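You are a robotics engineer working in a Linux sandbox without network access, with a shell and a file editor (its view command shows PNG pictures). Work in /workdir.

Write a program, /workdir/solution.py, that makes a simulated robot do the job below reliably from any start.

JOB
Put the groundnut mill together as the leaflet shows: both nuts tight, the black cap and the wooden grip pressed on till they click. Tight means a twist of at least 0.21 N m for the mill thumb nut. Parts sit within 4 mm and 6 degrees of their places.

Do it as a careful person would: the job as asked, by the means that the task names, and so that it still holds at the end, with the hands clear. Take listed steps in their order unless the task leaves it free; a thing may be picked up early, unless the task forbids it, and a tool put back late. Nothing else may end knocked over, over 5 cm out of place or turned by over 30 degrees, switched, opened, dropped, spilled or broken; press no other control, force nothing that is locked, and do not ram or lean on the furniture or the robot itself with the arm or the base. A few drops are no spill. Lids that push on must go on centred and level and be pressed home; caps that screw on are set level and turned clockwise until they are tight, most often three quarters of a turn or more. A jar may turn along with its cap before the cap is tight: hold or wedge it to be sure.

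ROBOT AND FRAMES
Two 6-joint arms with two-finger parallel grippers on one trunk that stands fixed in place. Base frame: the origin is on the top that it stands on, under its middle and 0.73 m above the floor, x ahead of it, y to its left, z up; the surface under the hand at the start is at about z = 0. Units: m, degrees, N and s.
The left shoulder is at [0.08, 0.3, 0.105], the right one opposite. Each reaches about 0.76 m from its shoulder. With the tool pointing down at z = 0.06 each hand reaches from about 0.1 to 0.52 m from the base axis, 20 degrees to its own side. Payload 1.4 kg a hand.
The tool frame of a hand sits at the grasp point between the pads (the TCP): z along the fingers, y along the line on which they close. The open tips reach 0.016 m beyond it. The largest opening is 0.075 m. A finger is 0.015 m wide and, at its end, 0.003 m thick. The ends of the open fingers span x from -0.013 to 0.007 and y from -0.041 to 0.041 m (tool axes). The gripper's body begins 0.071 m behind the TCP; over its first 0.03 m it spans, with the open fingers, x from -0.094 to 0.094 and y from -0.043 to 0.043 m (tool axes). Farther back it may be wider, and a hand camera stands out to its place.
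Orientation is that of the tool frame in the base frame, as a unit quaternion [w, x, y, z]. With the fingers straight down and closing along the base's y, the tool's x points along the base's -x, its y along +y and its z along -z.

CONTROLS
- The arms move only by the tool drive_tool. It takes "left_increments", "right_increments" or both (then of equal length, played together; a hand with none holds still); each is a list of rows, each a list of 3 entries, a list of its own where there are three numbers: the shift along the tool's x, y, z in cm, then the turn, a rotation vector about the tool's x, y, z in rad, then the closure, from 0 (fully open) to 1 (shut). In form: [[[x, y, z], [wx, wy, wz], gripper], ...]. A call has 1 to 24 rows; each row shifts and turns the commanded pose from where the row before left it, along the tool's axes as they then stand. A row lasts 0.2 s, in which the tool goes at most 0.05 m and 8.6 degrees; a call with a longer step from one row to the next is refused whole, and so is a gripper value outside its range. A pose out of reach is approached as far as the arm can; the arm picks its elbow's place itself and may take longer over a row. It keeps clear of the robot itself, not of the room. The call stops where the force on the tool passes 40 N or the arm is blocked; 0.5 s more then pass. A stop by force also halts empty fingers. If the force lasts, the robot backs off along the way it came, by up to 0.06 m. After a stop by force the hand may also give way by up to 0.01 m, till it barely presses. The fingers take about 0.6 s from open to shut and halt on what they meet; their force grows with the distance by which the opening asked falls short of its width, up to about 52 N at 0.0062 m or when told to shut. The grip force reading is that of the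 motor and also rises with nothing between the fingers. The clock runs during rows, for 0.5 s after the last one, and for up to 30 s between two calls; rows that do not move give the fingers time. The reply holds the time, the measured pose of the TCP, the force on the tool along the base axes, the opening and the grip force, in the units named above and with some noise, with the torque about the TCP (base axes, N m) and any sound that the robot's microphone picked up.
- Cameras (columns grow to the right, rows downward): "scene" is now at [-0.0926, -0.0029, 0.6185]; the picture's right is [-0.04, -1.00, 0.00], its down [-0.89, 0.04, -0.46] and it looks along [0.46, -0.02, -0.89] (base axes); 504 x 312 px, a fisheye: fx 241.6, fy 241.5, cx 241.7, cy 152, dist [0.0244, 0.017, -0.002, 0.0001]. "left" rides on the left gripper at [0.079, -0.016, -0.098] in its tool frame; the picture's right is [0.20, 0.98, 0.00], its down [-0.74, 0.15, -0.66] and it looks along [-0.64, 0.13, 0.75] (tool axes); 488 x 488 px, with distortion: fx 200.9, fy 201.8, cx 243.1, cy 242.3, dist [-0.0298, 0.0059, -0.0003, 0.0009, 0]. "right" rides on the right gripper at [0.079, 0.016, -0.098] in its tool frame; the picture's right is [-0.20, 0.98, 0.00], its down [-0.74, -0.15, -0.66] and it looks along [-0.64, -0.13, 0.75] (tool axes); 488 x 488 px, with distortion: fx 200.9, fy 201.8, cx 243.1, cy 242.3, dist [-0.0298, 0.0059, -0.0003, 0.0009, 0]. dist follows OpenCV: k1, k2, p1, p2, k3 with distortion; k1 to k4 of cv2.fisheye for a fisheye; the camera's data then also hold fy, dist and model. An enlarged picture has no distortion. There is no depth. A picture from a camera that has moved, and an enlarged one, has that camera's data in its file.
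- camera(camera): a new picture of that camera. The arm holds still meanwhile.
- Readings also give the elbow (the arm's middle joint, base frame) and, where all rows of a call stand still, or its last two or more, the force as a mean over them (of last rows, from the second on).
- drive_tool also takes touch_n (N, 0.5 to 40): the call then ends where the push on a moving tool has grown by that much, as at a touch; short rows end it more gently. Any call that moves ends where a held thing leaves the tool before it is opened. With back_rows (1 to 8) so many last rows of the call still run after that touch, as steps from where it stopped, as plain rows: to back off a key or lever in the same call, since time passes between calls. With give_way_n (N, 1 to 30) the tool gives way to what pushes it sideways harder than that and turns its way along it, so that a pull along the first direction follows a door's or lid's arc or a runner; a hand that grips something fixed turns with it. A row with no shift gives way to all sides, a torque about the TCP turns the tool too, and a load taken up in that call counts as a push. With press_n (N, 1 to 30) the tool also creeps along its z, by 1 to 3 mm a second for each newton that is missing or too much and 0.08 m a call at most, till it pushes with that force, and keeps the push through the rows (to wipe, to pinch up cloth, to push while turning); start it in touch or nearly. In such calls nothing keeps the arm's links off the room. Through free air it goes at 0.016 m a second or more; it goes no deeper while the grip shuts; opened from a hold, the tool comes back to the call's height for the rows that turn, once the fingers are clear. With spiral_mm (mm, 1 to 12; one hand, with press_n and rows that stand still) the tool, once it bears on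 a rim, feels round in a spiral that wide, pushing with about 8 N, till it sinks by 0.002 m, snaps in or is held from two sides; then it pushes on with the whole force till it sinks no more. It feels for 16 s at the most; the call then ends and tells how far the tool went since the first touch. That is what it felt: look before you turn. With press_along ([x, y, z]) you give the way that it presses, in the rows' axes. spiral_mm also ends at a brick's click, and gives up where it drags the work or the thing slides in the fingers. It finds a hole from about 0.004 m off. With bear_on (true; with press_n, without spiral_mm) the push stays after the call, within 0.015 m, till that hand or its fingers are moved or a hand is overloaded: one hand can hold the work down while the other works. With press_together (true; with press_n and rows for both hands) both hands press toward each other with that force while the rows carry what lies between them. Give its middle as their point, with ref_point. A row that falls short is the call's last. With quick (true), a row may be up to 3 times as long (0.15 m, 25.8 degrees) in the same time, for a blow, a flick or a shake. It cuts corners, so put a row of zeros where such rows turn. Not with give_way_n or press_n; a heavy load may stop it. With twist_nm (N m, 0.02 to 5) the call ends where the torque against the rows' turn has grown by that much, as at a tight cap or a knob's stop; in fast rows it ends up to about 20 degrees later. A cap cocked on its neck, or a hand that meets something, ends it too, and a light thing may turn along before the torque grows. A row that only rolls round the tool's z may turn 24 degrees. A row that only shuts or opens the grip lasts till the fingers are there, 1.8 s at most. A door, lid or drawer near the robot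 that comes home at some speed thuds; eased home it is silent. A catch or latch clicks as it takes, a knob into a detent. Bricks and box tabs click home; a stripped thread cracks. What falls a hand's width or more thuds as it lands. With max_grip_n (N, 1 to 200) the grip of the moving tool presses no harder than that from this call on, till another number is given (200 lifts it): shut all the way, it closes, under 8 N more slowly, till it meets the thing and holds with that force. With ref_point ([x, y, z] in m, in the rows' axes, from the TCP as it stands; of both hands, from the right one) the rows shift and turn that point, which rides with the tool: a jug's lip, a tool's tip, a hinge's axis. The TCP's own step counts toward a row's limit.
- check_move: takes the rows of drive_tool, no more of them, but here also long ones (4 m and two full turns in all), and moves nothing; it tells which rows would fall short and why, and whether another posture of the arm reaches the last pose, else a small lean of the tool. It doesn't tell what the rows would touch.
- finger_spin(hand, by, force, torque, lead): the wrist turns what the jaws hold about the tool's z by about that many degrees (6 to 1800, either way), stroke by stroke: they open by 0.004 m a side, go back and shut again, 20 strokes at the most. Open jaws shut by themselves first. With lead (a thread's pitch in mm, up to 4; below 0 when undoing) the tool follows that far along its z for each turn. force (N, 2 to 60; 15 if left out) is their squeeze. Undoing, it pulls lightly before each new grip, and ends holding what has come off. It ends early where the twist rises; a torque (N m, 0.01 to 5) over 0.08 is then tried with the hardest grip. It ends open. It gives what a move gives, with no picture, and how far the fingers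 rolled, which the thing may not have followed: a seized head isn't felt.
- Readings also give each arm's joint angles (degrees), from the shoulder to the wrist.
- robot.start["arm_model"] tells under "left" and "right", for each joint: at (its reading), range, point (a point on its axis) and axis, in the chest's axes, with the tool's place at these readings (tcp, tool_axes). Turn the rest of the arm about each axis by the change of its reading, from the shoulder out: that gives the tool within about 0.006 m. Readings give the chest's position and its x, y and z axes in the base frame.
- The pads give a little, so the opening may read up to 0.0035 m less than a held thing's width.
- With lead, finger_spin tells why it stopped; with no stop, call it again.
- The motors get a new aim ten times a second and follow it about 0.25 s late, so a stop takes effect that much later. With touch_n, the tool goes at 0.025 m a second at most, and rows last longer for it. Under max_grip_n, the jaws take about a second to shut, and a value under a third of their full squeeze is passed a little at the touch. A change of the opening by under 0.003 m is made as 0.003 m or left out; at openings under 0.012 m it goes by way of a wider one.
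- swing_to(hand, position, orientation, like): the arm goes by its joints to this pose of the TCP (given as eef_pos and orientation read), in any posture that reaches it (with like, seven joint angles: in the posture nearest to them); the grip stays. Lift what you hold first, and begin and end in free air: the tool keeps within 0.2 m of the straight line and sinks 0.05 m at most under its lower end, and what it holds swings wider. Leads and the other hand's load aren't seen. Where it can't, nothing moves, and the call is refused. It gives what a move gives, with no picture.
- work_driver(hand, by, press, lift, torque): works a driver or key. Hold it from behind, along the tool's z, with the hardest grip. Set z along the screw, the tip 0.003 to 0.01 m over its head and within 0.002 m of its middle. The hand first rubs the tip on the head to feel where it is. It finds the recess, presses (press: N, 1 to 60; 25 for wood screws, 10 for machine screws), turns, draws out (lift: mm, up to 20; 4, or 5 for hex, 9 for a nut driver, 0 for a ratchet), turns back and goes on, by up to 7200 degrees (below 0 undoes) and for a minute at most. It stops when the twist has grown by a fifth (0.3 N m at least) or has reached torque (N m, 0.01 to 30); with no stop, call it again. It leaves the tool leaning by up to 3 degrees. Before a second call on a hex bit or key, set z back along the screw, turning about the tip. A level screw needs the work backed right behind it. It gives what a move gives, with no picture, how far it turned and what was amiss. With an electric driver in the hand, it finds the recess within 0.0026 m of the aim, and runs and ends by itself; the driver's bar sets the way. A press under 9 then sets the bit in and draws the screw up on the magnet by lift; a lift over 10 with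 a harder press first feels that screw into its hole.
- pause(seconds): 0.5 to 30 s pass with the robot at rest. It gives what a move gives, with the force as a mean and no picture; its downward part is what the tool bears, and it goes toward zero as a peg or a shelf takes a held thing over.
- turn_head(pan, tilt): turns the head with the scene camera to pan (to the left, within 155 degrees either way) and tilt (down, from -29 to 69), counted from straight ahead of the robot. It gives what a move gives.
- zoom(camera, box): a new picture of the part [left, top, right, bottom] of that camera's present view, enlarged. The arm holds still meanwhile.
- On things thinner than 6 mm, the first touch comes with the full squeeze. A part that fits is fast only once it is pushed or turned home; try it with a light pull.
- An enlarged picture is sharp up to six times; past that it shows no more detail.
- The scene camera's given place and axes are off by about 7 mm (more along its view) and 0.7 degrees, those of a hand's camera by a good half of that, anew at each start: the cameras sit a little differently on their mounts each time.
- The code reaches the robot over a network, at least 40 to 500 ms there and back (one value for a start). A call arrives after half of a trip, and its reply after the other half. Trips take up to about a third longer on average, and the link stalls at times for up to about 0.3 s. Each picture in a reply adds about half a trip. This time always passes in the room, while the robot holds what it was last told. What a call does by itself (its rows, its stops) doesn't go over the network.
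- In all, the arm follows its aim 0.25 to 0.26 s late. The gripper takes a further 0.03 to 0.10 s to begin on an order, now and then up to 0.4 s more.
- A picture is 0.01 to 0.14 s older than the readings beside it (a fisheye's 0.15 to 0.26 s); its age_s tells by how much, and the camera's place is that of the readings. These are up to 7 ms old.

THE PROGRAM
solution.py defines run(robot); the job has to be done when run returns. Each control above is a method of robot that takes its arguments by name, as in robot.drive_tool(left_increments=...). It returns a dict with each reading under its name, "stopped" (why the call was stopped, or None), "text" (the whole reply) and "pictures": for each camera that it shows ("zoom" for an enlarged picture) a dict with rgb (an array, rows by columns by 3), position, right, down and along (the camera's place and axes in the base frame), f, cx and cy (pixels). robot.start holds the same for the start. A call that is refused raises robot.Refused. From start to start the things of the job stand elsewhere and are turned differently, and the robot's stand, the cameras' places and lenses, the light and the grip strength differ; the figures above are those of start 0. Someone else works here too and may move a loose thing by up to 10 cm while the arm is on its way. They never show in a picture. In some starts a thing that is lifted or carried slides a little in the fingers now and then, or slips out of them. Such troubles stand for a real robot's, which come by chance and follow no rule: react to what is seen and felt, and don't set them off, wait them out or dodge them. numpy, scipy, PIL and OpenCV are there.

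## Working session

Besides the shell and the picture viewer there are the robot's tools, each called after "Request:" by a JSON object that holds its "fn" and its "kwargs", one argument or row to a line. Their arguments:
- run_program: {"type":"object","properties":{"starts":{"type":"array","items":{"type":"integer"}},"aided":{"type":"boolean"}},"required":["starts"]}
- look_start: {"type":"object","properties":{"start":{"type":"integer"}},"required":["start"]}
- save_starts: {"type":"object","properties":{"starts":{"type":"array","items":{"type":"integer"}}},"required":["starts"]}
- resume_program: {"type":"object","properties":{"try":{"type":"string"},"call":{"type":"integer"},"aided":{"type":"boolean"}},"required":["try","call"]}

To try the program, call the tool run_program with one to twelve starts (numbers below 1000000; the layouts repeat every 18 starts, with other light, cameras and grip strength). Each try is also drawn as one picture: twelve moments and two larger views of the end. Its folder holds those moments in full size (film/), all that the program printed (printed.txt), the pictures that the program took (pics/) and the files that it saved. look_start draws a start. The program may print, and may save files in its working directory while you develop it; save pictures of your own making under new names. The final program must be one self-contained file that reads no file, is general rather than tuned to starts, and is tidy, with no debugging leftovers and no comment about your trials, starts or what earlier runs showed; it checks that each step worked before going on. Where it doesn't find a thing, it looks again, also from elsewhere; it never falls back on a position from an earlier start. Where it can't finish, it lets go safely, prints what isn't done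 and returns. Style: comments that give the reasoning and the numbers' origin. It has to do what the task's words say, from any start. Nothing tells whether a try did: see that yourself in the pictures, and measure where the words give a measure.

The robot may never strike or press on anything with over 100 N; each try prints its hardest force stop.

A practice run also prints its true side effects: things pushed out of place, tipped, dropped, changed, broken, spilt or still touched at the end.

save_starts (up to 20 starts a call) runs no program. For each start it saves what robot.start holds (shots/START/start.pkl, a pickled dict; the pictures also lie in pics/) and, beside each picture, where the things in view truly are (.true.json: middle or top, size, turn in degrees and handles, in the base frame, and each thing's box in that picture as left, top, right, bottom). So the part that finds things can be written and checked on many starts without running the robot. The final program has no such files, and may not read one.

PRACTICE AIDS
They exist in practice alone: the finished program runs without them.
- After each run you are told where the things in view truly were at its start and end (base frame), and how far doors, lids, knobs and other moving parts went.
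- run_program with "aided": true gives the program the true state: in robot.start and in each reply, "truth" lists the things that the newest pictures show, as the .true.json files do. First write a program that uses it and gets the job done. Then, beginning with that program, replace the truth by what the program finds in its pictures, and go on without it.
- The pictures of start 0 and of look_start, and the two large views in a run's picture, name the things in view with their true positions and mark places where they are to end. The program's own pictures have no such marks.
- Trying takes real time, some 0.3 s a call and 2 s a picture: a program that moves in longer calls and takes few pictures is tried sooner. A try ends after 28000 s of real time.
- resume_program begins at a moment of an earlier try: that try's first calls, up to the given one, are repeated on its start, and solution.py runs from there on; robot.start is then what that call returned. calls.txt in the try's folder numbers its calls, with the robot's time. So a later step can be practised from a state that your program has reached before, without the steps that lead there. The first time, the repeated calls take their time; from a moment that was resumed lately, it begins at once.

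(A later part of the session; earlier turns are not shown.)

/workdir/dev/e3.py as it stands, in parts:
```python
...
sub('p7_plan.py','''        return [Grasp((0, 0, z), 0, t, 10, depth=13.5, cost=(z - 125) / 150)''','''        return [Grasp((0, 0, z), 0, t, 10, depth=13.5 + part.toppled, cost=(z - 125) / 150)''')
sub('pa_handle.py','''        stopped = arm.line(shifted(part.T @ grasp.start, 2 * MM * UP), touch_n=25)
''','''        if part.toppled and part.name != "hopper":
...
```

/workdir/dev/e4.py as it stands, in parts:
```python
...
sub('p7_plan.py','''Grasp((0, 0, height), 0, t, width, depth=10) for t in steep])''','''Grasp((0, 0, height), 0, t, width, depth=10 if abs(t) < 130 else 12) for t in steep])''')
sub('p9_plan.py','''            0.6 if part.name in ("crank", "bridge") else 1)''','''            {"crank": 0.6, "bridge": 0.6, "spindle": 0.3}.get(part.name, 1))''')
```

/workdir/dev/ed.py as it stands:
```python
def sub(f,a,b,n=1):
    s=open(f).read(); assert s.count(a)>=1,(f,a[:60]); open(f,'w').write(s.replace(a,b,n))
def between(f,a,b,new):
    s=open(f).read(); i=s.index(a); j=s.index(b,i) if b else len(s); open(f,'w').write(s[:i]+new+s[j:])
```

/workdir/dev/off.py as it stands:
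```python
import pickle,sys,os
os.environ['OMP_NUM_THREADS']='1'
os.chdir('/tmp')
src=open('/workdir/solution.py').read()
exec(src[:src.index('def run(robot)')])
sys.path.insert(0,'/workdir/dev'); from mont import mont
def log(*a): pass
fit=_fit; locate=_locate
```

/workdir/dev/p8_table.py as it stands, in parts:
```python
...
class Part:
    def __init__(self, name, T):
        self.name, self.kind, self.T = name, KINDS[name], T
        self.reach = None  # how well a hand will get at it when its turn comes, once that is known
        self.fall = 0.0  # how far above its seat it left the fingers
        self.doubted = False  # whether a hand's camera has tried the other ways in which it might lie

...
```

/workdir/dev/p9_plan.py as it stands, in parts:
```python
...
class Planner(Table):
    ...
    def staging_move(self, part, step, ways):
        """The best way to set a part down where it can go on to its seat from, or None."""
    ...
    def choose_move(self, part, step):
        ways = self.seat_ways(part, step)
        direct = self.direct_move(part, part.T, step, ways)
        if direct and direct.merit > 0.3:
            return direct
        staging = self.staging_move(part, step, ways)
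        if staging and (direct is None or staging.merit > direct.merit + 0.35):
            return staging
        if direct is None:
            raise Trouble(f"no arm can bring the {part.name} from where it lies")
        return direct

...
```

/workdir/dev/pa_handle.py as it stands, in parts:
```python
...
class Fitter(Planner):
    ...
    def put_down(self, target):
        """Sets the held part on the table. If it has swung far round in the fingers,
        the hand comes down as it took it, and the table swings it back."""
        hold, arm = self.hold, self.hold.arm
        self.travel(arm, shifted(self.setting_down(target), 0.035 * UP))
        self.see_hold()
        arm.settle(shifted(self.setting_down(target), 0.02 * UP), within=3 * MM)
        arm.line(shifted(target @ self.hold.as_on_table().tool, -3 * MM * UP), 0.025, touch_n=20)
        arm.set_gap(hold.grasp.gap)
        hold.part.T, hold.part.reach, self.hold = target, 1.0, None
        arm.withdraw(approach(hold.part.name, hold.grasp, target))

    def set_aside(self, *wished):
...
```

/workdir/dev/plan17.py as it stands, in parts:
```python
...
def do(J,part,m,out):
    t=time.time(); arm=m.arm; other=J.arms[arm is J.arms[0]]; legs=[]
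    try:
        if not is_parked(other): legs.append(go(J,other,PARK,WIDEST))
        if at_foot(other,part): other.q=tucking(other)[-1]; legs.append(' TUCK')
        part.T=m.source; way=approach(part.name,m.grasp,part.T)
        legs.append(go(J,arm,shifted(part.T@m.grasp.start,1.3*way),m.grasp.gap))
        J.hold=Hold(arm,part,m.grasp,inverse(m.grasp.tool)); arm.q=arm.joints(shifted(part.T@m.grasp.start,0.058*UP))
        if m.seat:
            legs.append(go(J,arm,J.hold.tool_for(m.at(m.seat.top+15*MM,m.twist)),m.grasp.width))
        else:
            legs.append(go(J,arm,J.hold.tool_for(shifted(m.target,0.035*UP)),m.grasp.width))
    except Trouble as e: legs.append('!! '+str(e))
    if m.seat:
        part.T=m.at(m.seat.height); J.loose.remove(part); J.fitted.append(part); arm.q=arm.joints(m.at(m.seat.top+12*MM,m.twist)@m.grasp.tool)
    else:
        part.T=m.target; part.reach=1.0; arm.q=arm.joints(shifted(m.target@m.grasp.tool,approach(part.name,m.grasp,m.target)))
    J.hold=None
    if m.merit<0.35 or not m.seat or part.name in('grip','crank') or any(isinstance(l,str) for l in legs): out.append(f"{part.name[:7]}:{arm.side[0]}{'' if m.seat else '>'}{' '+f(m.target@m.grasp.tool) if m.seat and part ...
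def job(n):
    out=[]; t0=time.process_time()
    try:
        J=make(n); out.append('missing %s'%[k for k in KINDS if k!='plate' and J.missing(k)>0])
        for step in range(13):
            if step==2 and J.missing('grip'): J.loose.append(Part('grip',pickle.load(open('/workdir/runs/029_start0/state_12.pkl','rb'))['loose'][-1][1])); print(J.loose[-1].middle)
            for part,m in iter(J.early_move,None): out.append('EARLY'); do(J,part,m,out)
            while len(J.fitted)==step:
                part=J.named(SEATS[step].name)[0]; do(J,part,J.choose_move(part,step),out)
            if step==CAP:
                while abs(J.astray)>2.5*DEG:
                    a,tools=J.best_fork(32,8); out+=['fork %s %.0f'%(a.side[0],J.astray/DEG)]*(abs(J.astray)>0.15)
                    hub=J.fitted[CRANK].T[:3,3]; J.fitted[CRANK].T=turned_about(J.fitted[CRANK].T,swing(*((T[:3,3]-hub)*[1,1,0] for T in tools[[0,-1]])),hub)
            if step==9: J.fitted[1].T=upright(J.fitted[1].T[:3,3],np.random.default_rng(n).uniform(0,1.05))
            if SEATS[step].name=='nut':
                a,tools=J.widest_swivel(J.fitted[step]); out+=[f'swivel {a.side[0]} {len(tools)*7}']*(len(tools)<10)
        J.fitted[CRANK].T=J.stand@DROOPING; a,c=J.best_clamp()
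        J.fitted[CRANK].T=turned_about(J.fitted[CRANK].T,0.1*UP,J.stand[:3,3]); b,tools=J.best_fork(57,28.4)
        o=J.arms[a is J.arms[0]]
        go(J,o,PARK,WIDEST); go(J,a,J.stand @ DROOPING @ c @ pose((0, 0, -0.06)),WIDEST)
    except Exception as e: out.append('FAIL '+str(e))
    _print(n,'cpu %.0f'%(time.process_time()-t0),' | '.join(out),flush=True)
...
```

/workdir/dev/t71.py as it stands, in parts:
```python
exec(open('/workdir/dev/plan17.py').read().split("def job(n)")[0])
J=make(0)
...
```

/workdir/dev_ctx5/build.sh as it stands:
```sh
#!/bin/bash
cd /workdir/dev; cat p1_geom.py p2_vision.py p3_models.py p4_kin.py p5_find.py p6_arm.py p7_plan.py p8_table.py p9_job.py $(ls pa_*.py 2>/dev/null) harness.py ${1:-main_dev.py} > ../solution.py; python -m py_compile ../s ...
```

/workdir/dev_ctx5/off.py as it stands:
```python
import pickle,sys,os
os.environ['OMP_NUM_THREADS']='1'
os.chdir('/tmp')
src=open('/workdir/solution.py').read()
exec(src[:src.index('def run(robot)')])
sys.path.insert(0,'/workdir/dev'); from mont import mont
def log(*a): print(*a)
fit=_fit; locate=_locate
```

```bash
cd /workdir/dev; cat > e5.py <<'EOF'
from ed import *
sub('p9_plan.py','''        if direct and direct.merit > 0.3:
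''','''        if direct and (direct.merit > 0.3 or part.staged):
''')
sub('p8_table.py','''        self.fall = 0.0  #''','''        self.staged = 0  # how often it has been set down on the table
        self.fall = 0.0  #''')
sub('pa_handle.py','''        hold.part.T, hold.part.reach, self.hold = target, 1.0, None
''','''        hold.part.T, hold.part.reach, self.hold = target, 1.0, None
        hold.part.staged += 1
''')
sub('p9_plan.py','''        staging = self.staging_move(part, step, ways)
        if staging and (direct''','''        staging = part.staged < 6 and self.staging_move(part, step, ways)
        if staging and (direct''')
sub('plan17.py',"part.T=m.target; part.reach=1.0;","part.T=m.target; part.reach=1.0; part.staged+=1;")
EOF
python e5.py; ./build.sh; time python plan17.py; cat harness.py
```

```text
[ 0.61 -0.26  0.01]
0 cpu 27 missing ['grip'] | crank:l 0.62 | FAIL can't multiply sequence by non-int of type 'numpy.bool'
1 cpu 35 missing [] | nut:r> 1.26 | crank:l 0.81 | grip:r h0 t90 0.73
2 cpu 28 missing [] | crank:l 0.80 | FAIL can't multiply sequence by non-int of type 'numpy.bool'
3 cpu 32 missing [] | bridge:r> 0.90 | crank:l skew14 0.48 | FAIL can't multiply sequence by non-int of type 'numpy.bool'
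4 cpu 33 missing [] | crank:l skew14 0.47 | cap:l 0.81 TUCK | FAIL can't multiply sequence by non-int of type 'numpy.bool'
6 cpu 24 missing [] | crank:r 0.78 | FAIL can't multiply sequence by non-int of type 'numpy.bool'
7 cpu 26 missing [] | crank:l 0.82 | FAIL can't multiply sequence by non-int of type 'numpy.bool'
8 cpu 32 missing [] | EARLY | worm:l> 0.98 | bridge:r> 0.93 | swivel l 63 | crank:l skew14 0.67 | FAIL can't multiply sequence by non-int of type 'numpy.bool'
9 cpu 24 missing [] | crank:l 0.86 | FAIL can't multiply sequence by non-int of type 'numpy.bool'
10 cpu 40 missing [] | upper b:r> 1.32 | bridge:l> 0.37 | bridge:l 0.18 | crank:l 0.74 | FAIL can't multiply sequence by non-int of type 'numpy.bool'
11 cpu 26 missing [] | bridge:r> 0.95 | crank:l skew14 0.65 | FAIL can't multiply sequence by non-int of type 'numpy.bool'
12 cpu 27 missing [] | nut:r> 1.34 | crank:l 0.82 | FAIL can't multiply sequence by non-int of type 'numpy.bool'
13 cpu 31 missing [] | collar:r> 0.91 | crank:l skew14 0.67 | FAIL can't multiply sequence by non-int of type 'numpy.bool'
15 cpu 31 missing [] | nut:r> 1.37 | crank:l skew28 0.34 | FAIL can't multiply sequence by non-int of type 'numpy.bool'
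14 cpu 45 missing [] | lower b:r> skew0 0.28 TUCK | hopper:l 0.32 | bridge:r> 0.40 | bridge:l 0.17 | crank:l skew14 0.57 | FAIL can't multiply sequence by non-int of type 'numpy.bool'
17 cpu 23 missing [] | crank:l 0.82 | FAIL can't multiply sequence by non-int of type 'numpy.bool'
16 cpu 34 missing [] | worm:r> 1.04 TUCK | hopper:l> 0.91 | bridge:l 0.32 | nut:r> 1.37 | crank:l skew28 0.48 | FAIL can't multiply sequence by non-int of type 'numpy.bool'


# ======================= development harness (not in the final file)
import pickle, time, os, sys, traceback
np.set_printoptions(linewidth=200, suppress=True, precision=2)
LOG = open('log.txt', 'w')
def log(*a):
    print(f'[{Count.n}]', *a, file=LOG, flush=True)
class Count:
    n = 0
    last = -1
    arm = None
    truth = []
NAMES = {'bowl': 'paste bowl', 'spindle': 'mill spindle', 'worm': 'feed worm', 'hopper': 'mill hopper', 'bridge': 'bridge bar', 'collar': 'spacer collar', 'crank': 'mill crank', 'nut': 'mill thumb nut', 'cap': 'spindle cap', 'grip': 'crank grip', 'lower burr': 'lower burr', 'upper burr': 'upper burr'}
def true(name):
    return ' '.join(f"{[round(c * 1000) for c in t['centre']]} yaw {t['yaw']:.0f} tilt {t['tilt']}" for t in Count.truth if t['name'] == NAMES[name])
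class Spy:
    def __init__(s, r): s.r = r; s.start = r.start; s.Refused = r.Refused
    def __getattr__(s, k):
        f = getattr(s.r, k)
        def g(**kw):
            out = f(**kw); Count.n += 1
            if out.get('truth'):
                tr = out['truth']; Count.truth = tr['things'] if isinstance(tr, dict) else tr
            if k == 'drive_tool':
                h = 'left' if 'left_increments' in kw else 'right'
                extra = [l for l in out['text'].split('\n') if not l.startswith(('stops so far', 'left_', 'right_', 'time_s', 'chest', 'head pan', 'left joints', 'right joints'))]
                log('   drive', h[0], len(kw[h + '_increments']), {a: b for a, b in kw.items() if 'incr' not in a} or '', np.array(out[h + '_eef_pos']) * 1000,
                    'F', np.round(out[h + '_wrist_force']).astype(int), 'M', np.array(out[h + '_wrist_torque']), 'o %.1f' % (out[h + '_opening'] * 1000), 'g %.0f' % out[h + '_grip_force'], (out['stopped'] or '').split(';')[0][15:], ' '.join(extra).split('stopped in row')[0][:200])
            return out
        return g
def overlay(view, scene, others=()):
    im = view.rgb.copy()
    for i, (s, T) in enumerate(scene):
        p, a = visible_edges(view, s, T, [x for j, x in enumerate(scene) if j != i] + list(others), 7)
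        for u in (view.project(p) if len(p) else []): cv2.circle(im, tuple(np.round(u * 16).astype(int)), 12, (0, 255, 0), -1, cv2.LINE_AA, 4)
    return im
DUMP = open('views.pkl', 'wb')
def report(who, view, solids, T, sup, P, others, pivot):
    m = hull_of(solids).mean(0) if pivot is None else pivot
    name = next((k for k, v in KINDS.items() if v.solids is solids), 'stand' if solids[0] is STAND[0] else 'peg')
    log('   ', who, name, 'sup %.2f' % sup, 'd', (carry(T, m) - carry(P, m)) * 1000, 'r', turn_of(T @ inverse(P)) / DEG)
    cv2.imwrite(f'f{Count.n:04d}_{who}_{name.replace(" ", "")}.jpg', overlay(view, [(solids, T)], others)[..., ::-1])
    nm = lambda s: next((k for k, v in KINDS.items() if v.solids is s), None) or ('stand' if s[0] is STAND[0] else 'spindle' if len(s) < 3 else (abs(s[1].top[0, 1]) + 0.0006) * 2)
    pickle.dump(dict(n=Count.n, who=who, name=name, png=cv2.imencode('.png', view.rgb)[1], focal=view.focal, centre=view.centre, eye=view.eye, T=T, sup=sup, P=P, arm=Count.arm,
                     others=[(nm(s), X) for s, X in others], truth=Count.truth), DUMP); DUMP.flush()
def caller():
    who = sys._getframe(2)
    while who.f_code.co_name.startswith('<'): who = who.f_back
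    return who.f_code.co_name
_fit = fit
def fit(views, solids, T, others=(), spread=(5 * MM, 3 * DEG), prior=None, reach=4 * MM, pivot=None):
    out = _fit(views, solids, T, others, spread, prior, reach, pivot)
    if caller() not in ('judged', 'find_stand', 'locate', 'get_bearings', 'rise_of', 'see_hexagon'):
        report(caller(), views[0], solids, out[0], out[1], T if prior is None else prior, others, pivot)
    return out
_locate = locate
def locate(view, solids, T, others, spread, reach, pivot=None, wide=False):
    out = _locate(view, solids, T, others, spread, reach, pivot, wide)
    report(caller(), view, solids, out[0], out[1], T, others, pivot); return out
_travel = Table.travel
def travel(s, arm, goal, gap=None):
    t = time.time(); _travel(s, arm, goal, gap); log('travel', arm.side, 'q', np.round(arm.q / DEG), 't %.1f' % (time.time() - t))
Table.travel = travel
def wrap_method(cls, name, after):
    f = getattr(cls, name)
    def g(s, *a, **k):
        out = f(s, *a, **k); after(s, out, *a); return out
    setattr(cls, name, g)
def _obs(s, T, *a):
    p = s.hold.part
    log('  OBS', p.name, (T[:3, 3] - s.stand[:3, 3]) * 1000, 'lean', T[:2, 2] / DEG, 'yaw %.1f' % (yaw_of(T) / DEG), 'TRUE', true(p.name))
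wrap_method(Fitter, 'observe', _obs)
_take = Fitter.take_hold
def take(s, part, m):
    T = m.source @ m.grasp.start; Z = m.target @ m.grasp.tool
    f = lambda T: 'head %.0f tilt %.0f' % (np.arctan2(-T[0, 1], T[1, 1]) / DEG, np.arccos(-T[2, 2]) / DEG)
    log('=== TAKE', part.name, m.arm.side, 'merit %.2f' % m.merit, 'at', part.middle * 1000, f(T), '->', f(Z), 'pt', m.grasp.point * 1000, 'twist %.0f' % (m.twist / DEG), 'skew %.0f' % (length(turn_of(inverse(m.grasp.start) @ m.grasp.tool)) / DEG), 'SEAT' if m.seat else m.target[:2, 3] * 1000); return _take(s, part, m)
Fitter.take_hold = take
wrap_method(Fitter, 'see_peg', lambda s, d, *a: log('  PEG', d * 1000))
wrap_method(Fitter, 'lower', lambda s, ok, goal, *a: log('  LOWERED', ok, '%.1f' % ((s.hold.pose - goal)[2, 3] / MM)))
def _rise(s, r, arm, part, *a):
    log('  RISE', part.name, '%.1f' % (r / MM), 'sup %.2f' % edge_support(Count.view, part.kind.solids, shifted(part.T, r * UP), s.scene(part) + [arm.hand()]), 'TRUE', true(part.name))
    cv2.imwrite(f'f{Count.n:04d}_inspect.jpg', overlay(Count.view, [(part.kind.solids, shifted(part.T, r * UP))], s.scene(part))[..., ::-1])
wrap_method(Fitter, 'rise_of', _rise)
wrap_method(Assembler, 'see_handle', lambda s, T, arm: log('  HANDLE', (inverse(arm.tool) @ T @ [PIN * MM, 0, 0.0356, 1])[:3] / MM, turn_of(inverse(s.stand @ SEATS[CRANK].place) @ T) / DEG, true('crank')))
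wrap_method(Assembler, 'see_hexagon', lambda s, o: log('  HEX %.0f' % (yaw_of(s.fitted[1].T) / DEG), true('spindle')))
wrap_method(Assembler, 'widest_swivel', lambda s, o, n: log('SWIVEL', o[0].side, len(o[1]) * 7, '%.0f' % (np.arccos(-o[1][0, 2, 2]) / DEG)))
wrap_method(Assembler, 'best_fork', lambda s, o, *a: log('FORK', o[0].side, len(o[1]), 'astray %.0f' % (s.astray / DEG), 'head %.0f tilt %.0f' % (np.arctan2(-o[1][0][0, 1], o[1][0][1, 1]) / DEG, np.arccos(-o[1][0][2, 2]) / DEG)))
wrap_method(Arm, 'learn', lambda s, o, *a: log('   learn', s.side, s.offsets / DEG, s.drift * 1000, turn_of(s.bias) / DEG))
def _surv(s, o):
    log('SURVEY', s.stand[:2, 3] * 1000, [(p.name, np.round(p.middle[:2] * 1000).astype(int).tolist()) for p in s.loose])
    log('TRUTH', [(t['name'], [round(c * 1000) for c in t['centre']], t['tilt']) for t in Count.truth])
wrap_method(Table, 'survey', _surv)
def _head(s, v, *a):
    pickle.dump(dict(rgb=v.rgb, focal=v.focal, centre=v.centre, eye=v.eye, truth=Count.truth), open(f'head{Count.n:04d}.pkl', 'wb'))
wrap_method(Table, 'head_view', _head)
_print = print
def print(*a, **k):
    if 'file' not in k and a and str(a[0]).startswith('Mishap'):
        log('TROUBLE', *a[1:], '' if isinstance(a[1], Trouble) else traceback.format_exc()); return _print(Count.n, str(a[1])[:60], end='; ')
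    _print(*a, **k)
_look = Arm.look
def look(s, *a):
    Count.view = _look(s, *a); Count.arm = (s.side, s.q.copy(), s.linkage.tool(s.q), s.mount, s.opening); return Count.view
Arm.look = look
wrap_method(Arm, 'send', lambda s, o, *a: log('   sag', (s.aim - s.q) / DEG, 'q', s.q / DEG))
def pack(job):
    P = lambda p: p and (p.name, p.T)
    arms = [{k: v for k, v in a.__dict__.items() if k not in ('robot', 'linkage', 'reply', 'lens')} for a in job.arms]
    d = {k: v for k, v in job.__dict__.items() if k not in ('robot', 'arms', 'loose', 'fitted', 'hold', 'head', 'move', 'mishaps', 'lost')}
    lens = lambda v: {k: x for k, x in v.__dict__.items() if k not in ('rgb', 'log')}
    return dict(d=d, arms=arms, links=[a.linkage.__dict__ for a in job.arms], lenses=[lens(a.lens) for a in job.arms], loose=[P(p) for p in job.loose], fitted=[P(p) for p in job.fitted], head=lens(job.head), n=Count.n)
def unpack(S, robot, cls):
    def make(c, d):
        o = c.__new__(c); o.__dict__.update(d); return o
    job = make(cls, S['d']); job.robot = robot; job.hold = None; job.sounds = []
    job.arms = [make(Arm, dict(a, robot=robot, sounds=job.sounds, linkage=make(Linkage, k), lens=make(View, l))) for a, k, l in zip(S['arms'], S['links'], S['lenses'])]
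    job.loose = [Part(*p) for p in S['loose']]; job.fitted = [Part(*p) for p in S['fitted']]
    job.head = make(View, S['head'])
    job.mishaps = []
    for k, v in dict(lost=[], blind=0, fixtures=cKDTree(job.clutter)).items(): job.__dict__.setdefault(k, v)
    job.sounds += ["snap"] * (len(job.fitted) > CAP)
    for a in job.arms:
        if not hasattr(a, 'offsets'):
            a.offsets = np.zeros(6); a.sightings = []; a.bias, a.drift = a.at_mill; a.at_mill = None
    Count.n = S['n']; return job
def save(job, tag):
    pickle.dump(pack(job), open(f'state_{tag}.pkl', 'wb')); log('#### saved', tag, 'cpu %.0f' % time.process_time())
def resume(robot, path, cls):
    return unpack(pickle.load(open(path, 'rb')), robot, cls)
real	4m22.788s
user	8m31.070s
sys	0m7.093s
```

```bash
cd /workdir/dev; sed -i 's/\*(abs(J.astray)>0.15)/*bool(abs(J.astray)>0.15)/' plan17.py; time python plan17.py | cut -c1-200
```

```text
[ 0.61 -0.26  0.01]
0 cpu 29 missing ['grip'] | crank:l 0.62 | fork r -112 | fork l -31 | grip:r h161 t50 0.48
1 cpu 34 missing [] | nut:r> 1.26 | crank:l 0.81 | grip:r h0 t90 0.73
3 cpu 33 missing [] | bridge:r> 0.90 | crank:l skew14 0.48 | fork r -85 | grip:r h20 t106 0.58
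2 cpu 39 missing [] | crank:l 0.80 | fork l 46 | grip:l> skew20 0.54 | grip:r h0 t90 0.72
6 cpu 27 missing [] | crank:r 0.78 | fork r -58 | grip:l h-160 t66 0.65
4 cpu 36 missing [] | crank:l skew14 0.47 | cap:l 0.81 TUCK | fork r -93 | grip:r h-0 t98 0.66
7 cpu 28 missing [] | crank:l 0.82 | grip:r h-0 t82 0.72
8 cpu 33 missing [] | EARLY | worm:l> 0.98 | bridge:r> 0.93 | swivel l 63 | crank:l skew14 0.67 | fork l 49 | grip:r h-80 t66 0.49
9 cpu 26 missing [] | crank:l 0.86 | fork r 22 | grip:r h0 t82 0.75
11 cpu 28 missing [] | bridge:r> 0.95 | crank:l skew14 0.65 | fork l 39 | grip:r h19 t58 0.85
10 cpu 41 missing [] | upper b:r> 1.32 | bridge:l> 0.37 | bridge:l 0.18 | crank:l 0.74 | fork l -93 | fork l -16 | grip:l h0 t82 skew20 0.44
12 cpu 29 missing [] | nut:r> 1.34 | crank:l 0.82 | fork l 44 | grip:r h21 t58 0.81
13 cpu 31 missing [] | collar:r> 0.91 | crank:l skew14 0.67 | fork l 22 | grip:l h-0 t98 0.66
15 cpu 31 missing [] | nut:r> 1.37 | crank:l skew28 0.34 | fork r -108 | fork l -16 | grip:r h-0 t82 0.71
14 cpu 58 missing [] | lower b:r> skew0 0.28 TUCK | hopper:l 0.32 | bridge:r> 0.40 | bridge:l 0.17 | crank:l skew14 0.57 | fork l -100 | fork l -17 | grip:r> skew20 0.01 | grip:l h-0 t58 0.82
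16 cpu 35 missing [] | worm:r> 1.04 TUCK | hopper:l> 0.91 | bridge:l 0.32 | nut:r> 1.37 | crank:l skew28 0.48 | fork l 64 | grip:l h0 t90 0.72
17 cpu 25 missing [] | crank:l 0.82 | fork l 22 | grip:r h-1 t74 0.75
real	4m49.682s
user	9m15.996s
sys	0m6.416s
```

```bash
cd /workdir; ls runs | tail -50 | tr '\n' ' '; cat dev/lg dev/pic dev/slips
```

```text
009_start14 009_start15 009_start16 009_start17 010_start0 011_start0 012_start0 013_start0 014_start0 015_start0 016_start0 017_start0 018_start0 019_start0 020_start0 021_start0 022_start0 023_start0 024_start0 025_start0 026_start0 026_start1 027_start0 028_start0 029_start0 030_start0 031_start0 032_start0 033_start10 033_start14 033_start15 033_start16 033_start2 033_start3 033_start4 033_start8 034_start14 035_start14 036_start10 036_start14 036_start15 036_start16 036_start2 036_start3 036_start4 036_start8 037_start0 037_start12 037_start13 037_start6 #!/bin/bash
# lg RUN [from] [to] [grep -v pattern]
d=$(ls -d /workdir/runs/$1* | head -1)
awk -F'[][]' -v a=${2:-0} -v b=${3:-99999} '$2+0>=a && $2+0<=b' $d/log.txt | grep -Ev "${4:-  drive|get_bearings|see_hold|travel|   sag}" | sed 's/  */ /g' | cut -c1-${W:-170}
#!/usr/bin/env python
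# pic RUN size cols pattern...
import sys,glob,cv2
sys.path.insert(0,'/workdir/dev'); from mont import mont
d=sorted(glob.glob('/workdir/runs/'+sys.argv[1]+'*'))[0]
fs=[f for p in sys.argv[4:] for f in sorted(glob.glob(d+'/'+p+'*'))]
mont([cv2.imread(f)[...,::-1] for f in fs],int(sys.argv[3]),int(sys.argv[2]),'/tmp/m.png',[f.split('/')[-1][:-4] for f in fs]); print(len(fs))
#!/usr/bin/env python
# slips RUNPREFIX : every loss of a part, where it happened and how the part lay afterwards
import sys,glob,re
N={'bowl':'paste bowl','spindle':'mill spindle','worm':'feed worm','hopper':'mill hopper','bridge':'bridge bar','collar':'spacer collar','crank':'mill crank','nut':'mill thumb nut','cap':'spindle cap','grip':'crank grip'}
for d in sorted(sum((glob.glob('/workdir/runs/'+a+'*') for a in sys.argv[1:]),[])):
    L=open(d+'/log.txt').read().split('\n'); part=None
    for i,l in enumerate(L):
        m=re.search(r'=== TAKE (.*?) (left|right)',l)
        if m: part=m[1]
        if 'drive' in l and 'left the tool' in l:
            nxt=next((x for x in L[i:] if ' TRUTH ' in x),'')
            pos=re.search(r'\[([^\[\]]*)\] F',l)[1].split()
            print(d[-12:],l.split()[0],part,'at',[round(float(p)) for p in pos],'->',re.findall("'%s', ([^)]*)\\)"%N.get(part,part),nxt))
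```

Request:
{"fn": "run_program", "kwargs": {
  "starts": [18,19,24,25,27,29,30,31,35,32],
  "aided": true
}}

```text
start 18: the program ran to its end; ended at 1529 s after 723 calls; force stops 0; side effects: none; picture: runs/038_start18/film.png
truly, at the start (base frame, m): paste bowl middle [0.405, 0.283, 0.017], turned -98.0 degrees; mill spindle middle [0.418, -0.19, 0.1], turned -92.0 degrees; lower burr middle [0.153, -0.037, 0.008], turned 146.0 degrees; upper burr middle [0.243, -0.178, 0.011], turned -37.0 degrees; feed worm middle [0.384, -0.265, 0.017], turned 147.0 degrees; mill hopper middle [0.219, 0.271, 0.026], turned -176.0 degrees; bridge bar middle [0.127, 0.089, 0.007], turned 143.0 degrees; spacer collar middle [0.243, -0.285, 0.015], turned 36.0 degrees; mill crank middle [0.477, 0.083, 0.021], turned 99.0 degrees; mill thumb nut middle [0.346, -0.145, 0.01], turned -18.0 degrees; mill thumb nut middle [0.45, -0.318, 0.01], turned 32.0 degrees; spindle cap middle [0.256, -0.098, 0.01], turned -14.0 degrees; crank grip middle [0.603, -0.266, 0.014], turned -25.0 degrees; little burner cap middle [0.425, -0.385, 0.008], turned -90.0 degrees; spindle holder middle [0.418, -0.19, 0.023], turned -92.0 degrees; burner crown middle [0.425, -0.48, 0.011], turned -90.0 degrees
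truly, at the end (base frame, m): paste bowl middle [0.355, 0.021, 0.047], turned -118.0 degrees; lower burr middle [0.356, 0.02, 0.07], turned 175.0 degrees; upper burr middle [0.355, 0.02, 0.088], turned -19.0 degrees; feed worm middle [0.355, 0.021, 0.115], turned -153.0 degrees; mill hopper middle [0.355, 0.02, 0.12], turned 89.0 degrees; bridge bar middle [0.355, 0.021, 0.153], turned 90.0 degrees; spacer collar middle [0.355, 0.02, 0.175], turned 96.0 degrees; mill crank middle [0.355, -0.026, 0.209], turned -90.0 degrees; mill thumb nut middle [0.355, 0.092, 0.169], turned -36.0 degrees; mill thumb nut middle [0.355, -0.052, 0.169], turned 42.0 degrees; spindle cap middle [0.355, 0.02, 0.216], turned 79.0 degrees; crank grip middle [0.355, -0.074, 0.229], turned 138.0 degrees
156 the worm is not where it was; 242 the left arm was stopped on its way: stopped in row 16 (left; DONE

start 19: the program ran to its end; ended at 1416 s after 750 calls; force stops 0; side effects: none; picture: runs/038_start19/film.png
truly, at the start (base frame, m): paste bowl middle [0.408, 0.245, 0.017], turned -64.0 degrees; mill spindle middle [0.461, -0.197, 0.1], turned -90.0 degrees; lower burr middle [0.186, -0.157, 0.008], turned 150.0 degrees; upper burr middle [0.107, 0.11, 0.011], turned -171.0 degrees; feed worm middle [0.462, -0.311, 0.017], turned 120.0 degrees; mill hopper middle [0.218, 0.294, 0.026], turned -130.0 degrees; bridge bar middle [0.198, 0.054, 0.007], turned -107.0 degrees; spacer collar middle [0.628, -0.239, 0.015], turned -133.0 degrees; mill crank middle [0.479, -0.002, 0.021], turned -90.0 degrees; mill thumb nut middle [0.314, -0.135, 0.01], turned 94.0 degrees; mill thumb nut middle [0.465, -0.116, 0.01], turned 116.0 degrees; spindle cap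 middle [0.231, -0.29, 0.01], turned 120.0 degrees; crank grip middle [0.359, -0.193, 0.014], turned 180.0 degrees; little burner cap middle [0.425, -0.385, 0.008], turned -90.0 degrees; spindle holder middle [0.461, -0.197, 0.023], turned -90.0 degrees; burner crown middle [0.425, -0.48, 0.011], turned -90.0 degrees
truly, at the end (base frame, m): paste bowl middle [0.355, 0.021, 0.047], turned -84.0 degrees; lower burr middle [0.355, 0.021, 0.07], turned -179.0 degrees; upper burr middle [0.354, 0.02, 0.088], turned 149.0 degrees; feed worm middle [0.355, 0.02, 0.115], turned 163.0 degrees; mill hopper middle [0.355, 0.021, 0.12], turned 90.0 degrees; bridge bar middle [0.354, 0.02, 0.153], turned -90.0 degrees; spacer collar middle [0.354, 0.02, 0.175], turned -105.0 degrees; mill crank middle [0.355, -0.027, 0.209], turned -88.0 degrees; mill thumb nut middle [0.355, -0.052, 0.169], turned 81.0 degrees; mill thumb nut middle [0.355, 0.092, 0.169], turned 91.0 degrees; spindle cap middle [0.354, 0.019, 0.216], turned 171.0 degrees; crank grip middle [0.356, -0.075, 0.229], turned -169.0 degrees
598 the left hand's camera does not make out the stand; DONE

start 24: the program ran to its end; ended at 1371 s after 719 calls; force stops 0; side effects: none; picture: runs/038_start24/film.png
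truly, at the start (base frame, m): paste bowl middle [0.436, 0.328, 0.017], turned 32.0 degrees; mill spindle middle [0.53, -0.145, 0.1], turned -90.0 degrees; lower burr middle [0.247, -0.056, 0.008], turned -74.0 degrees; upper burr middle [0.575, -0.286, 0.011], turned 78.0 degrees; feed worm middle [0.461, -0.096, 0.017], turned 172.0 degrees; mill hopper middle [0.211, 0.229, 0.026], turned 54.0 degrees; bridge bar middle [0.178, 0.049, 0.007], turned 3.0 degrees; spacer collar middle [0.351, -0.139, 0.015], turned -44.0 degrees; mill crank middle [0.368, -0.078, 0.021], turned -172.0 degrees; mill thumb nut middle [0.266, -0.126, 0.01], turned -14.0 degrees; mill thumb nut middle [0.105, -0.023, 0.01], turned 53.0 degrees; spindle cap middle [0.41, -0.219, 0.01], turned 174.0 degrees; crank grip middle [0.101, -0.098, 0.013], turned 179.0 degrees; little burner cap middle [0.475, -0.335, 0.008], turned -90.0 degrees; square pan support middle [0.32, -0.385, 0.023], turned -90.0 degrees; burner crown middle [0.475, -0.43, 0.011], turned -90.0 degrees
truly, at the end (base frame, m): paste bowl middle [0.406, 0.071, 0.047], turned -9.0 degrees; lower burr middle [0.405, 0.071, 0.07], turned -55.0 degrees; upper burr middle [0.405, 0.071, 0.088], turned 147.0 degrees; feed worm middle [0.405, 0.071, 0.115], turned -178.0 degrees; mill hopper middle [0.405, 0.071, 0.12], turned 90.0 degrees; bridge bar middle [0.405, 0.071, 0.153], turned -90.0 degrees; spacer collar middle [0.405, 0.07, 0.175], turned -34.0 degrees; mill crank middle [0.406, 0.024, 0.209], turned -88.0 degrees; mill thumb nut middle [0.405, 0.142, 0.169], turned 23.0 degrees; mill thumb nut middle [0.405, -0.002, 0.169], turned -57.0 degrees; spindle cap middle [0.404, 0.07, 0.216], turned -151.0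 degrees; crank grip middle [0.407, -0.024, 0.23], turned -180.0 degrees
DONE

start 25: the program ran to its end; ended at 565 s after 451 calls; force stops 0; side effects: ml spindle is still touched; picture: runs/038_start25/film.png
truly, at the start (base frame, m): paste bowl middle [0.486, 0.328, 0.017], turned -54.0 degrees; mill spindle middle [0.53, -0.115, 0.1], turned -88.0 degrees; lower burr middle [0.345, -0.094, 0.008], turned 8.0 degrees; upper burr middle [0.166, -0.015, 0.011], turned -20.0 degrees; feed worm middle [0.458, -0.143, 0.017], turned -91.0 degrees; mill hopper middle [0.248, 0.302, 0.026], turned 6.0 degrees; bridge bar middle [0.167, 0.099, 0.007], turned 16.0 degrees; spacer collar middle [0.461, -0.096, 0.015], turned 93.0 degrees; mill crank middle [0.526, 0.156, 0.021], turned -60.0 degrees; mill thumb nut middle [0.248, -0.124, 0.01], turned -176.0 degrees; mill thumb nut middle [0.587, -0.271, 0.01], turned -170.0 degrees; spindle cap middle [0.291, -0.245, 0.01], turned 84.0 degrees; crank grip middle [0.343, -0.19, 0.014], turned -144.0 degrees; little burner cap middle [0.475, -0.335, 0.008], turned -90.0 degrees; square pan support middle [0.32, -0.385, 0.023], turned -90.0 degrees; burner crown middle [0.475, -0.43, 0.011], turned -90.0 degrees
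truly, at the end (base frame, m): paste bowl middle [0.406, 0.069, 0.047], turned -90.0 degrees; mill spindle middle [0.398, 0.068, 0.144], turned -111.0 degrees; upper burr middle [0.166, -0.015, 0.011], turned -20.0 degrees; feed worm middle [0.458, -0.143, 0.017], turned -91.0 degrees; mill hopper middle [0.248, 0.302, 0.026], turned 6.0 degrees; bridge bar middle [0.167, 0.099, 0.007], turned 16.0 degrees; spacer collar middle [0.461, -0.096, 0.015], turned 93.0 degrees; mill crank middle [0.526, 0.156, 0.021], turned -60.0 degrees; mill thumb nut middle [0.248, -0.124, 0.01], turned -176.0 degrees; mill thumb nut middle [0.587, -0.271, 0.01], turned -170.0 degrees; spindle cap middle [0.291, -0.245, 0.01], turned 84.0 degrees; mill stand middle [0.405, 0.07, 0.089], turned -90.0 degrees; spindle holder middle [0.521, -0.104, 0.023], turned -88.0 degrees; leaflet middle [0.683, 0.052, 0.133], turned -90.0 degrees
306 the spindle does not go on; 429 the spindle does not go on; 450 a move would leave the arm's reach; 451 a pose is out of the right arm's reach; 451 a pose is out of the right arm's reach; 451 a pose is out of the right arm's reach; 451 a pose is out of the right arm's reach; 451 a pose is out of the right arm's reach; 451 a pose is out of the right arm's reach; 451 a pose is out of the right arm's reach; FAILED at 1

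start 27: the program ran to its end; ended at 1470 s after 770 calls; force stops 0; side effects: none; picture: runs/038_start27/film.png
truly, at the start (base frame, m): paste bowl middle [0.428, 0.279, 0.017], turned 67.0 degrees; mill spindle middle [0.383, -0.245, 0.1], turned -117.0 degrees; lower burr middle [0.115, -0.143, 0.008], turned 173.0 degrees; upper burr middle [0.394, -0.134, 0.011], turned -115.0 degrees; feed worm middle [0.186, 0.127, 0.017], turned 166.0 degrees; mill hopper middle [0.259, 0.27, 0.026], turned 91.0 degrees; bridge bar middle [0.152, -0.003, 0.007], turned 99.0 degrees; spacer collar middle [0.265, -0.117, 0.015], turned -1.0 degrees; mill crank middle [0.402, 0.168, 0.021], turned -9.0 degrees; mill thumb nut middle [0.475, 0.051, 0.01], turned 77.0 degrees; mill thumb nut middle [0.26, -0.29, 0.01], turned -61.0 degrees; spindle cap middle [0.491, -0.287, 0.01], turned -21.0 degrees; crank grip middle [0.284, -0.181, 0.014], turned -168.0 degrees; spindle holder middle [0.383, -0.245, 0.023], turned -123.0 degrees; little burner cap middle [0.425, -0.385, 0.008], turned -90.0 degrees; burner crown middle [0.425, -0.48, 0.011], turned -90.0 degrees
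truly, at the end (base frame, m): paste bowl middle [0.354, 0.021, 0.047], turned 37.0 degrees; lower burr middle [0.355, 0.02, 0.07], turned -135.0 degrees; upper burr middle [0.354, 0.021, 0.088], turned -109.0 degrees; feed worm middle [0.354, 0.02, 0.115], turned 63.0 degrees; mill hopper middle [0.355, 0.019, 0.12], turned 90.0 degrees; bridge bar middle [0.354, 0.02, 0.153], turned 90.0 degrees; spacer collar middle [0.354, 0.02, 0.175], turned 10.0 degrees; mill crank middle [0.355, -0.027, 0.209], turned -88.0 degrees; mill thumb nut middle [0.355, 0.092, 0.169], turned 83.0 degrees; mill thumb nut middle [0.355, -0.052, 0.169], turned -57.0 degrees; spindle cap middle [0.354, 0.019, 0.216], turned -13.0 degrees; crank grip middle [0.356, -0.075, 0.229], turned 178.0 degrees
DONE

start 29: the program ran to its end; ended at 2150 s after 1172 calls; force stops 12, the hardest at 55 N; side effects: none; picture: runs/038_start29/film.png
truly, at the start (base frame, m): paste bowl middle [0.411, 0.241, 0.017], turned -88.0 degrees; mill spindle middle [0.448, -0.272, 0.1], turned -87.0 degrees; lower burr middle [0.181, -0.175, 0.008], turned 170.0 degrees; upper burr middle [0.244, -0.279, 0.011], turned -8.0 degrees; feed worm middle [0.298, -0.104, 0.017], turned -23.0 degrees; mill hopper middle [0.186, 0.196, 0.026], turned -3.0 degrees; bridge bar middle [0.144, 0.039, 0.007], turned -115.0 degrees; spacer collar middle [0.299, 0.037, 0.015], turned -134.0 degrees; mill crank middle [0.527, 0.059, 0.021], turned -102.0 degrees; mill thumb nut middle [0.469, -0.146, 0.01], turned -159.0 degrees; mill thumb nut middle [0.371, -0.267, 0.01], turned -88.0 degrees; spindle cap middle [0.547, -0.059, 0.01], turned 8.0 degrees; crank grip middle [0.238, -0.024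, 0.014], turned -19.0 degrees; spindle holder middle [0.448, -0.272, 0.023], turned -87.0 degrees; square pan support middle [0.32, -0.435, 0.023], turned -90.0 degrees; little burner cap middle [0.475, -0.385, 0.008], turned -90.0 degrees
truly, at the end (base frame, m): paste bowl middle [0.405, 0.02, 0.047], turned -96.0 degrees; mill spindle middle [0.406, 0.019, 0.124], turned -91.0 degrees; lower burr middle [0.406, 0.02, 0.07], turned -173.0 degrees; upper burr middle [0.406, 0.02, 0.088], turned 10.0 degrees; feed worm middle [0.406, 0.019, 0.115], turned 3.0 degrees; mill hopper middle [0.405, 0.02, 0.12], turned -90.0 degrees; bridge bar middle [0.406, 0.019, 0.153], turned -90.0 degrees; spacer collar middle [0.406, 0.018, 0.175], turned -105.0 degrees; mill crank middle [0.406, -0.028, 0.208], turned -90.0 degrees; mill thumb nut middle [0.405, 0.092, 0.169], turned -165.0 degrees; mill thumb nut middle [0.405, -0.052, 0.169], turned -71.0 degrees; spindle cap middle [0.406, 0.017, 0.216], turned -27.0 degrees; crank grip middle [0.406, -0.076, 0.228], turned -175.0 degrees; mill stand middle [0.405, 0.02, 0.089], turned -90.0 degrees; leaflet middle [0.686, -0.008, 0.133], turned -92.0 degrees; spindle holder middle [0.448, -0.272, 0.023], turned -87.0 degrees
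172 the left arm was stopped on its way: stopped in row 6 (left ; 687 the grip has slipped out of the fingers; 786 the fingertips do not find the table; 880 the grip does not click; 942 the grip does not click; 1019 the grip does not click; 1096 the grip does not click; 1172 the grip does not click; FAILED at 13

start 30: the program ran to its end; ended at 1972 s after 1037 calls; force stops 0; side effects: none; picture: runs/038_start30/film.png
truly, at the start (base frame, m): paste bowl middle [0.477, 0.326, 0.017], turned -121.0 degrees; mill spindle middle [0.528, -0.113, 0.1], turned -87.0 degrees; lower burr middle [0.339, -0.196, 0.008], turned -26.0 degrees; upper burr middle [0.248, -0.164, 0.011], turned -90.0 degrees; feed worm middle [0.322, -0.108, 0.017], turned -17.0 degrees; mill hopper middle [0.219, 0.302, 0.026], turned 168.0 degrees; bridge bar middle [0.229, 0.086, 0.007], turned 141.0 degrees; spacer collar middle [0.49, -0.223, 0.015], turned -56.0 degrees; mill crank middle [0.516, 0.17, 0.021], turned -71.0 degrees; mill thumb nut middle [0.108, 0.029, 0.01], turned -21.0 degrees; mill thumb nut middle [0.613, -0.209, 0.01], turned 25.0 degrees; spindle cap middle [0.416, -0.127, 0.01], turned 133.0 degrees; crank grip middle [0.27, -0.035, 0.014], turned -29.0 degrees; little burner cap middle [0.475, -0.335, 0.008], turned -90.0 degrees; square pan support middle [0.32, -0.385, 0.023], turned -90.0 degrees; burner crown middle [0.475, -0.43, 0.011], turned -90.0 degrees
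truly, at the end (base frame, m): paste bowl middle [0.405, 0.075, 0.047], turned -150.0 degrees; lower burr middle [0.404, 0.074, 0.07], turned 3.0 degrees; upper burr middle [0.404, 0.074, 0.088], turned -61.0 degrees; feed worm middle [0.247, -0.031, 0.017], turned -143.0 degrees; mill hopper middle [0.405, 0.074, 0.12], turned 89.0 degrees; bridge bar middle [0.403, 0.074, 0.153], turned 89.0 degrees; spacer collar middle [0.403, 0.074, 0.175], turned 159.0 degrees; mill crank middle [0.404, 0.027, 0.209], turned -90.0 degrees; mill thumb nut middle [0.402, 0.002, 0.169], turned 50.0 degrees; mill thumb nut middle [0.406, 0.146, 0.169], turned 71.0 degrees; spindle cap middle [0.403, 0.072, 0.216], turned 162.0 degrees; crank grip middle [0.404, -0.021, 0.229], turned -137.0 degrees
226 the worm does not go on; 310 the worm does not go on; 791 the collar is not where it was; DONE

start 31: the program ran to its end; ended at 1445 s after 756 calls; force stops 0; side effects: none; picture: runs/038_start31/film.png
truly, at the start (base frame, m): paste bowl middle [0.497, 0.353, 0.017], turned 142.0 degrees; mill spindle middle [0.484, -0.051, 0.1], turned -94.0 degrees; lower burr middle [0.123, 0.064, 0.008], turned 23.0 degrees; upper burr middle [0.354, -0.127, 0.011], turned -169.0 degrees; feed worm middle [0.21, 0.091, 0.017], turned -77.0 degrees; mill hopper middle [0.294, 0.343, 0.026], turned -150.0 degrees; bridge bar middle [0.28, 0.156, 0.007], turned 95.0 degrees; spacer collar middle [0.59, -0.206, 0.015], turned 46.0 degrees; mill crank middle [0.56, 0.172, 0.021], turned -85.0 degrees; mill thumb nut middle [0.403, -0.053, 0.01], turned 106.0 degrees; mill thumb nut middle [0.172, -0.09, 0.01], turned 38.0 degrees; spindle cap middle [0.307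, -0.216, 0.01], turned -30.0 degrees; crank grip middle [0.273, -0.096, 0.014], turned 82.0 degrees; square pan support middle [0.32, -0.335, 0.023], turned -90.0 degrees; little burner cap middle [0.475, -0.285, 0.008], turned -90.0 degrees; burner crown middle [0.475, -0.38, 0.011], turned -90.0 degrees
truly, at the end (base frame, m): paste bowl middle [0.406, 0.121, 0.047], turned 101.0 degrees; lower burr middle [0.404, 0.12, 0.07], turned 122.0 degrees; upper burr middle [0.405, 0.121, 0.088], turned -141.0 degrees; feed worm middle [0.405, 0.12, 0.115], turned -54.0 degrees; mill hopper middle [0.405, 0.12, 0.12], turned 90.0 degrees; bridge bar middle [0.405, 0.12, 0.153], turned 91.0 degrees; spacer collar middle [0.405, 0.12, 0.175], turned 144.0 degrees; mill crank middle [0.405, 0.073, 0.209], turned -90.0 degrees; mill thumb nut middle [0.405, 0.192, 0.169], turned 121.0 degrees; mill thumb nut middle [0.405, 0.048, 0.169], turned 59.0 degrees; spindle cap middle [0.405, 0.119, 0.216], turned -25.0 degrees; crank grip middle [0.405, 0.025, 0.229], turned 157.0 degrees
DONE

start 35: the program ran to its end; ended at 128 s after 58 calls; force stops 0; side effects: ml spindle is still touched; picture: runs/038_start35/film.png
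truly, at the start (base frame, m): paste bowl middle [0.494, 0.271, 0.017], turned 113.0 degrees; mill spindle middle [0.51, -0.102, 0.1], turned -76.0 degrees; lower burr middle [0.382, -0.225, 0.008], turned -170.0 degrees; upper burr middle [0.285, -0.242, 0.011], turned -104.0 degrees; feed worm middle [0.177, -0.156, 0.017], turned 44.0 degrees; mill hopper middle [0.296, 0.298, 0.026], turned -133.0 degrees; bridge bar middle [0.195, 0.018, 0.007], turned -137.0 degrees; spacer collar middle [0.301, -0.029, 0.015], turned -42.0 degrees; mill crank middle [0.535, 0.105, 0.021], turned -79.0 degrees; mill thumb nut middle [0.279, -0.101, 0.01], turned -102.0 degrees; mill thumb nut middle [0.534, -0.201, 0.01], turned -133.0 degrees; spindle cap middle [0.406, -0.115, 0.01], turned -178.0 degrees; crank grip middle [0.243, -0.155, 0.014], turned 172.0 degrees; little burner cap middle [0.475, -0.335, 0.008], turned -90.0 degrees; square pan support middle [0.32, -0.385, 0.023], turned -90.0 degrees; burner crown middle [0.475, -0.43, 0.011], turned -90.0 degrees
truly, at the end (base frame, m): paste bowl middle [0.406, 0.071, 0.047], turned 84.0 degrees; mill spindle middle [0.507, -0.104, 0.155], turned -76.0 degrees; lower burr middle [0.382, -0.225, 0.008], turned -170.0 degrees; upper burr middle [0.285, -0.242, 0.011], turned -104.0 degrees; feed worm middle [0.177, -0.156, 0.017], turned 44.0 degrees; mill hopper middle [0.296, 0.298, 0.026], turned -133.0 degrees; bridge bar middle [0.195, 0.018, 0.007], turned -137.0 degrees; spacer collar middle [0.301, -0.029, 0.015], turned -42.0 degrees; mill crank middle [0.535, 0.105, 0.021], turned -79.0 degrees; mill thumb nut middle [0.279, -0.101, 0.01], turned -102.0 degrees; mill thumb nut middle [0.534, -0.201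, 0.01], turned -133.0 degrees; spindle cap middle [0.406, -0.115, 0.01], turned -178.0 degrees; crank grip middle [0.243, -0.155, 0.014], turned 172.0 degrees; spindle holder middle [0.51, -0.102, 0.023], turned -76.0 degrees; leaflet middle [0.693, 0.049, 0.133], turned -90.0 degrees; mill stand middle [0.405, 0.07, 0.089], turned -90.0 degrees
58 a pose is out of the right arm's reach; 58 a pose is out of the right arm's reach; 58 a pose is out of the right arm's reach; 58 a pose is out of the right arm's reach; 58 a pose is out of the right arm's reach; 58 a pose is out of the right arm's reach; 58 a pose is out of the right arm's reach; 58 a pose is out of the right arm's reach; 58 a pose is out of the right arm's reach; 58 a pose is out of the right arm's reach; FAILED at 1

start 32: the program ran to its end; ended at 118 s after 71 calls; force stops 0; side effects: none; picture: runs/038_start32/film.png
truly, at the start (base frame, m): paste bowl middle [0.393, 0.515, 0.017], turned -100.0 degrees; mill spindle middle [0.513, 0.026, 0.1], turned -86.0 degrees; lower burr middle [0.164, 0.291, 0.008], turned 143.0 degrees; upper burr middle [0.34, -0.036, 0.011], turned 85.0 degrees; feed worm middle [0.302, 0.309, 0.017], turned 28.0 degrees; mill hopper middle [0.211, 0.494, 0.026], turned 160.0 degrees; bridge bar middle [0.258, 0.181, 0.007], turned -83.0 degrees; spacer collar middle [0.506, 0.15, 0.015], turned -162.0 degrees; mill crank middle [0.539, 0.272, 0.021], turned -98.0 degrees; mill thumb nut middle [0.398, 0.099, 0.01], turned -83.0 degrees; mill thumb nut middle [0.347, 0.038, 0.01], turned -113.0 degrees; spindle cap middle [0.322, 0.089, 0.01], turned -83.0 degrees; crank grip middle [0.607, -0.064, 0.014], turned -96.0 degrees; mill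 stand middle [0.405, 0.27, 0.089], turned -90.0 degrees; burner crown middle [0.475, -0.23, 0.011], turned -90.0 degrees; one-ring cooker middle [0.448, -0.42, 0.04], turned -90.0 degrees
truly, at the end (base frame, m): paste bowl middle [0.405, 0.27, 0.047], turned -150.0 degrees; mill spindle middle [0.405, 0.27, 0.124], turned -59.0 degrees; lower burr middle [0.164, 0.291, 0.008], turned 143.0 degrees; upper burr middle [0.34, -0.036, 0.011], turned 85.0 degrees; feed worm middle [0.302, 0.309, 0.017], turned 28.0 degrees; mill hopper middle [0.211, 0.494, 0.026], turned 160.0 degrees; bridge bar middle [0.258, 0.181, 0.007], turned -83.0 degrees; spacer collar middle [0.506, 0.15, 0.015], turned -162.0 degrees; mill crank middle [0.539, 0.272, 0.021], turned -98.0 degrees; mill thumb nut middle [0.398, 0.099, 0.01], turned -83.0 degrees; mill thumb nut middle [0.347, 0.038, 0.01], turned -113.0 degrees; spindle cap middle [0.322, 0.089, 0.01], turned -83.0 degrees; crank grip middle [0.607, -0.064, 0.014], turned -96.0 degrees; mill stand middle [0.405, 0.27, 0.089], turned -90.0 degrees; leaflet middle [0.682, 0.217, 0.133], turned -89.0 degrees; spindle holder middle [0.514, 0.026, 0.023], turned -86.0 degrees
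71 no arm can bring the lower burr from where it lies; 71 no arm can bring the lower burr from where it lies; 71 no arm can bring the lower burr from where it lies; 71 no arm can bring the lower burr from where it lies; 71 no arm can bring the lower burr from where it lies; 71 no arm can bring the lower burr from where it lies; 71 no arm can bring the lower burr from where it lies; 71 no arm can bring the lower burr from where it lies; 71 no arm can bring the lower burr from where it lies; 71 no arm can bring the lower burr from where it lies; FAILED at 2
```

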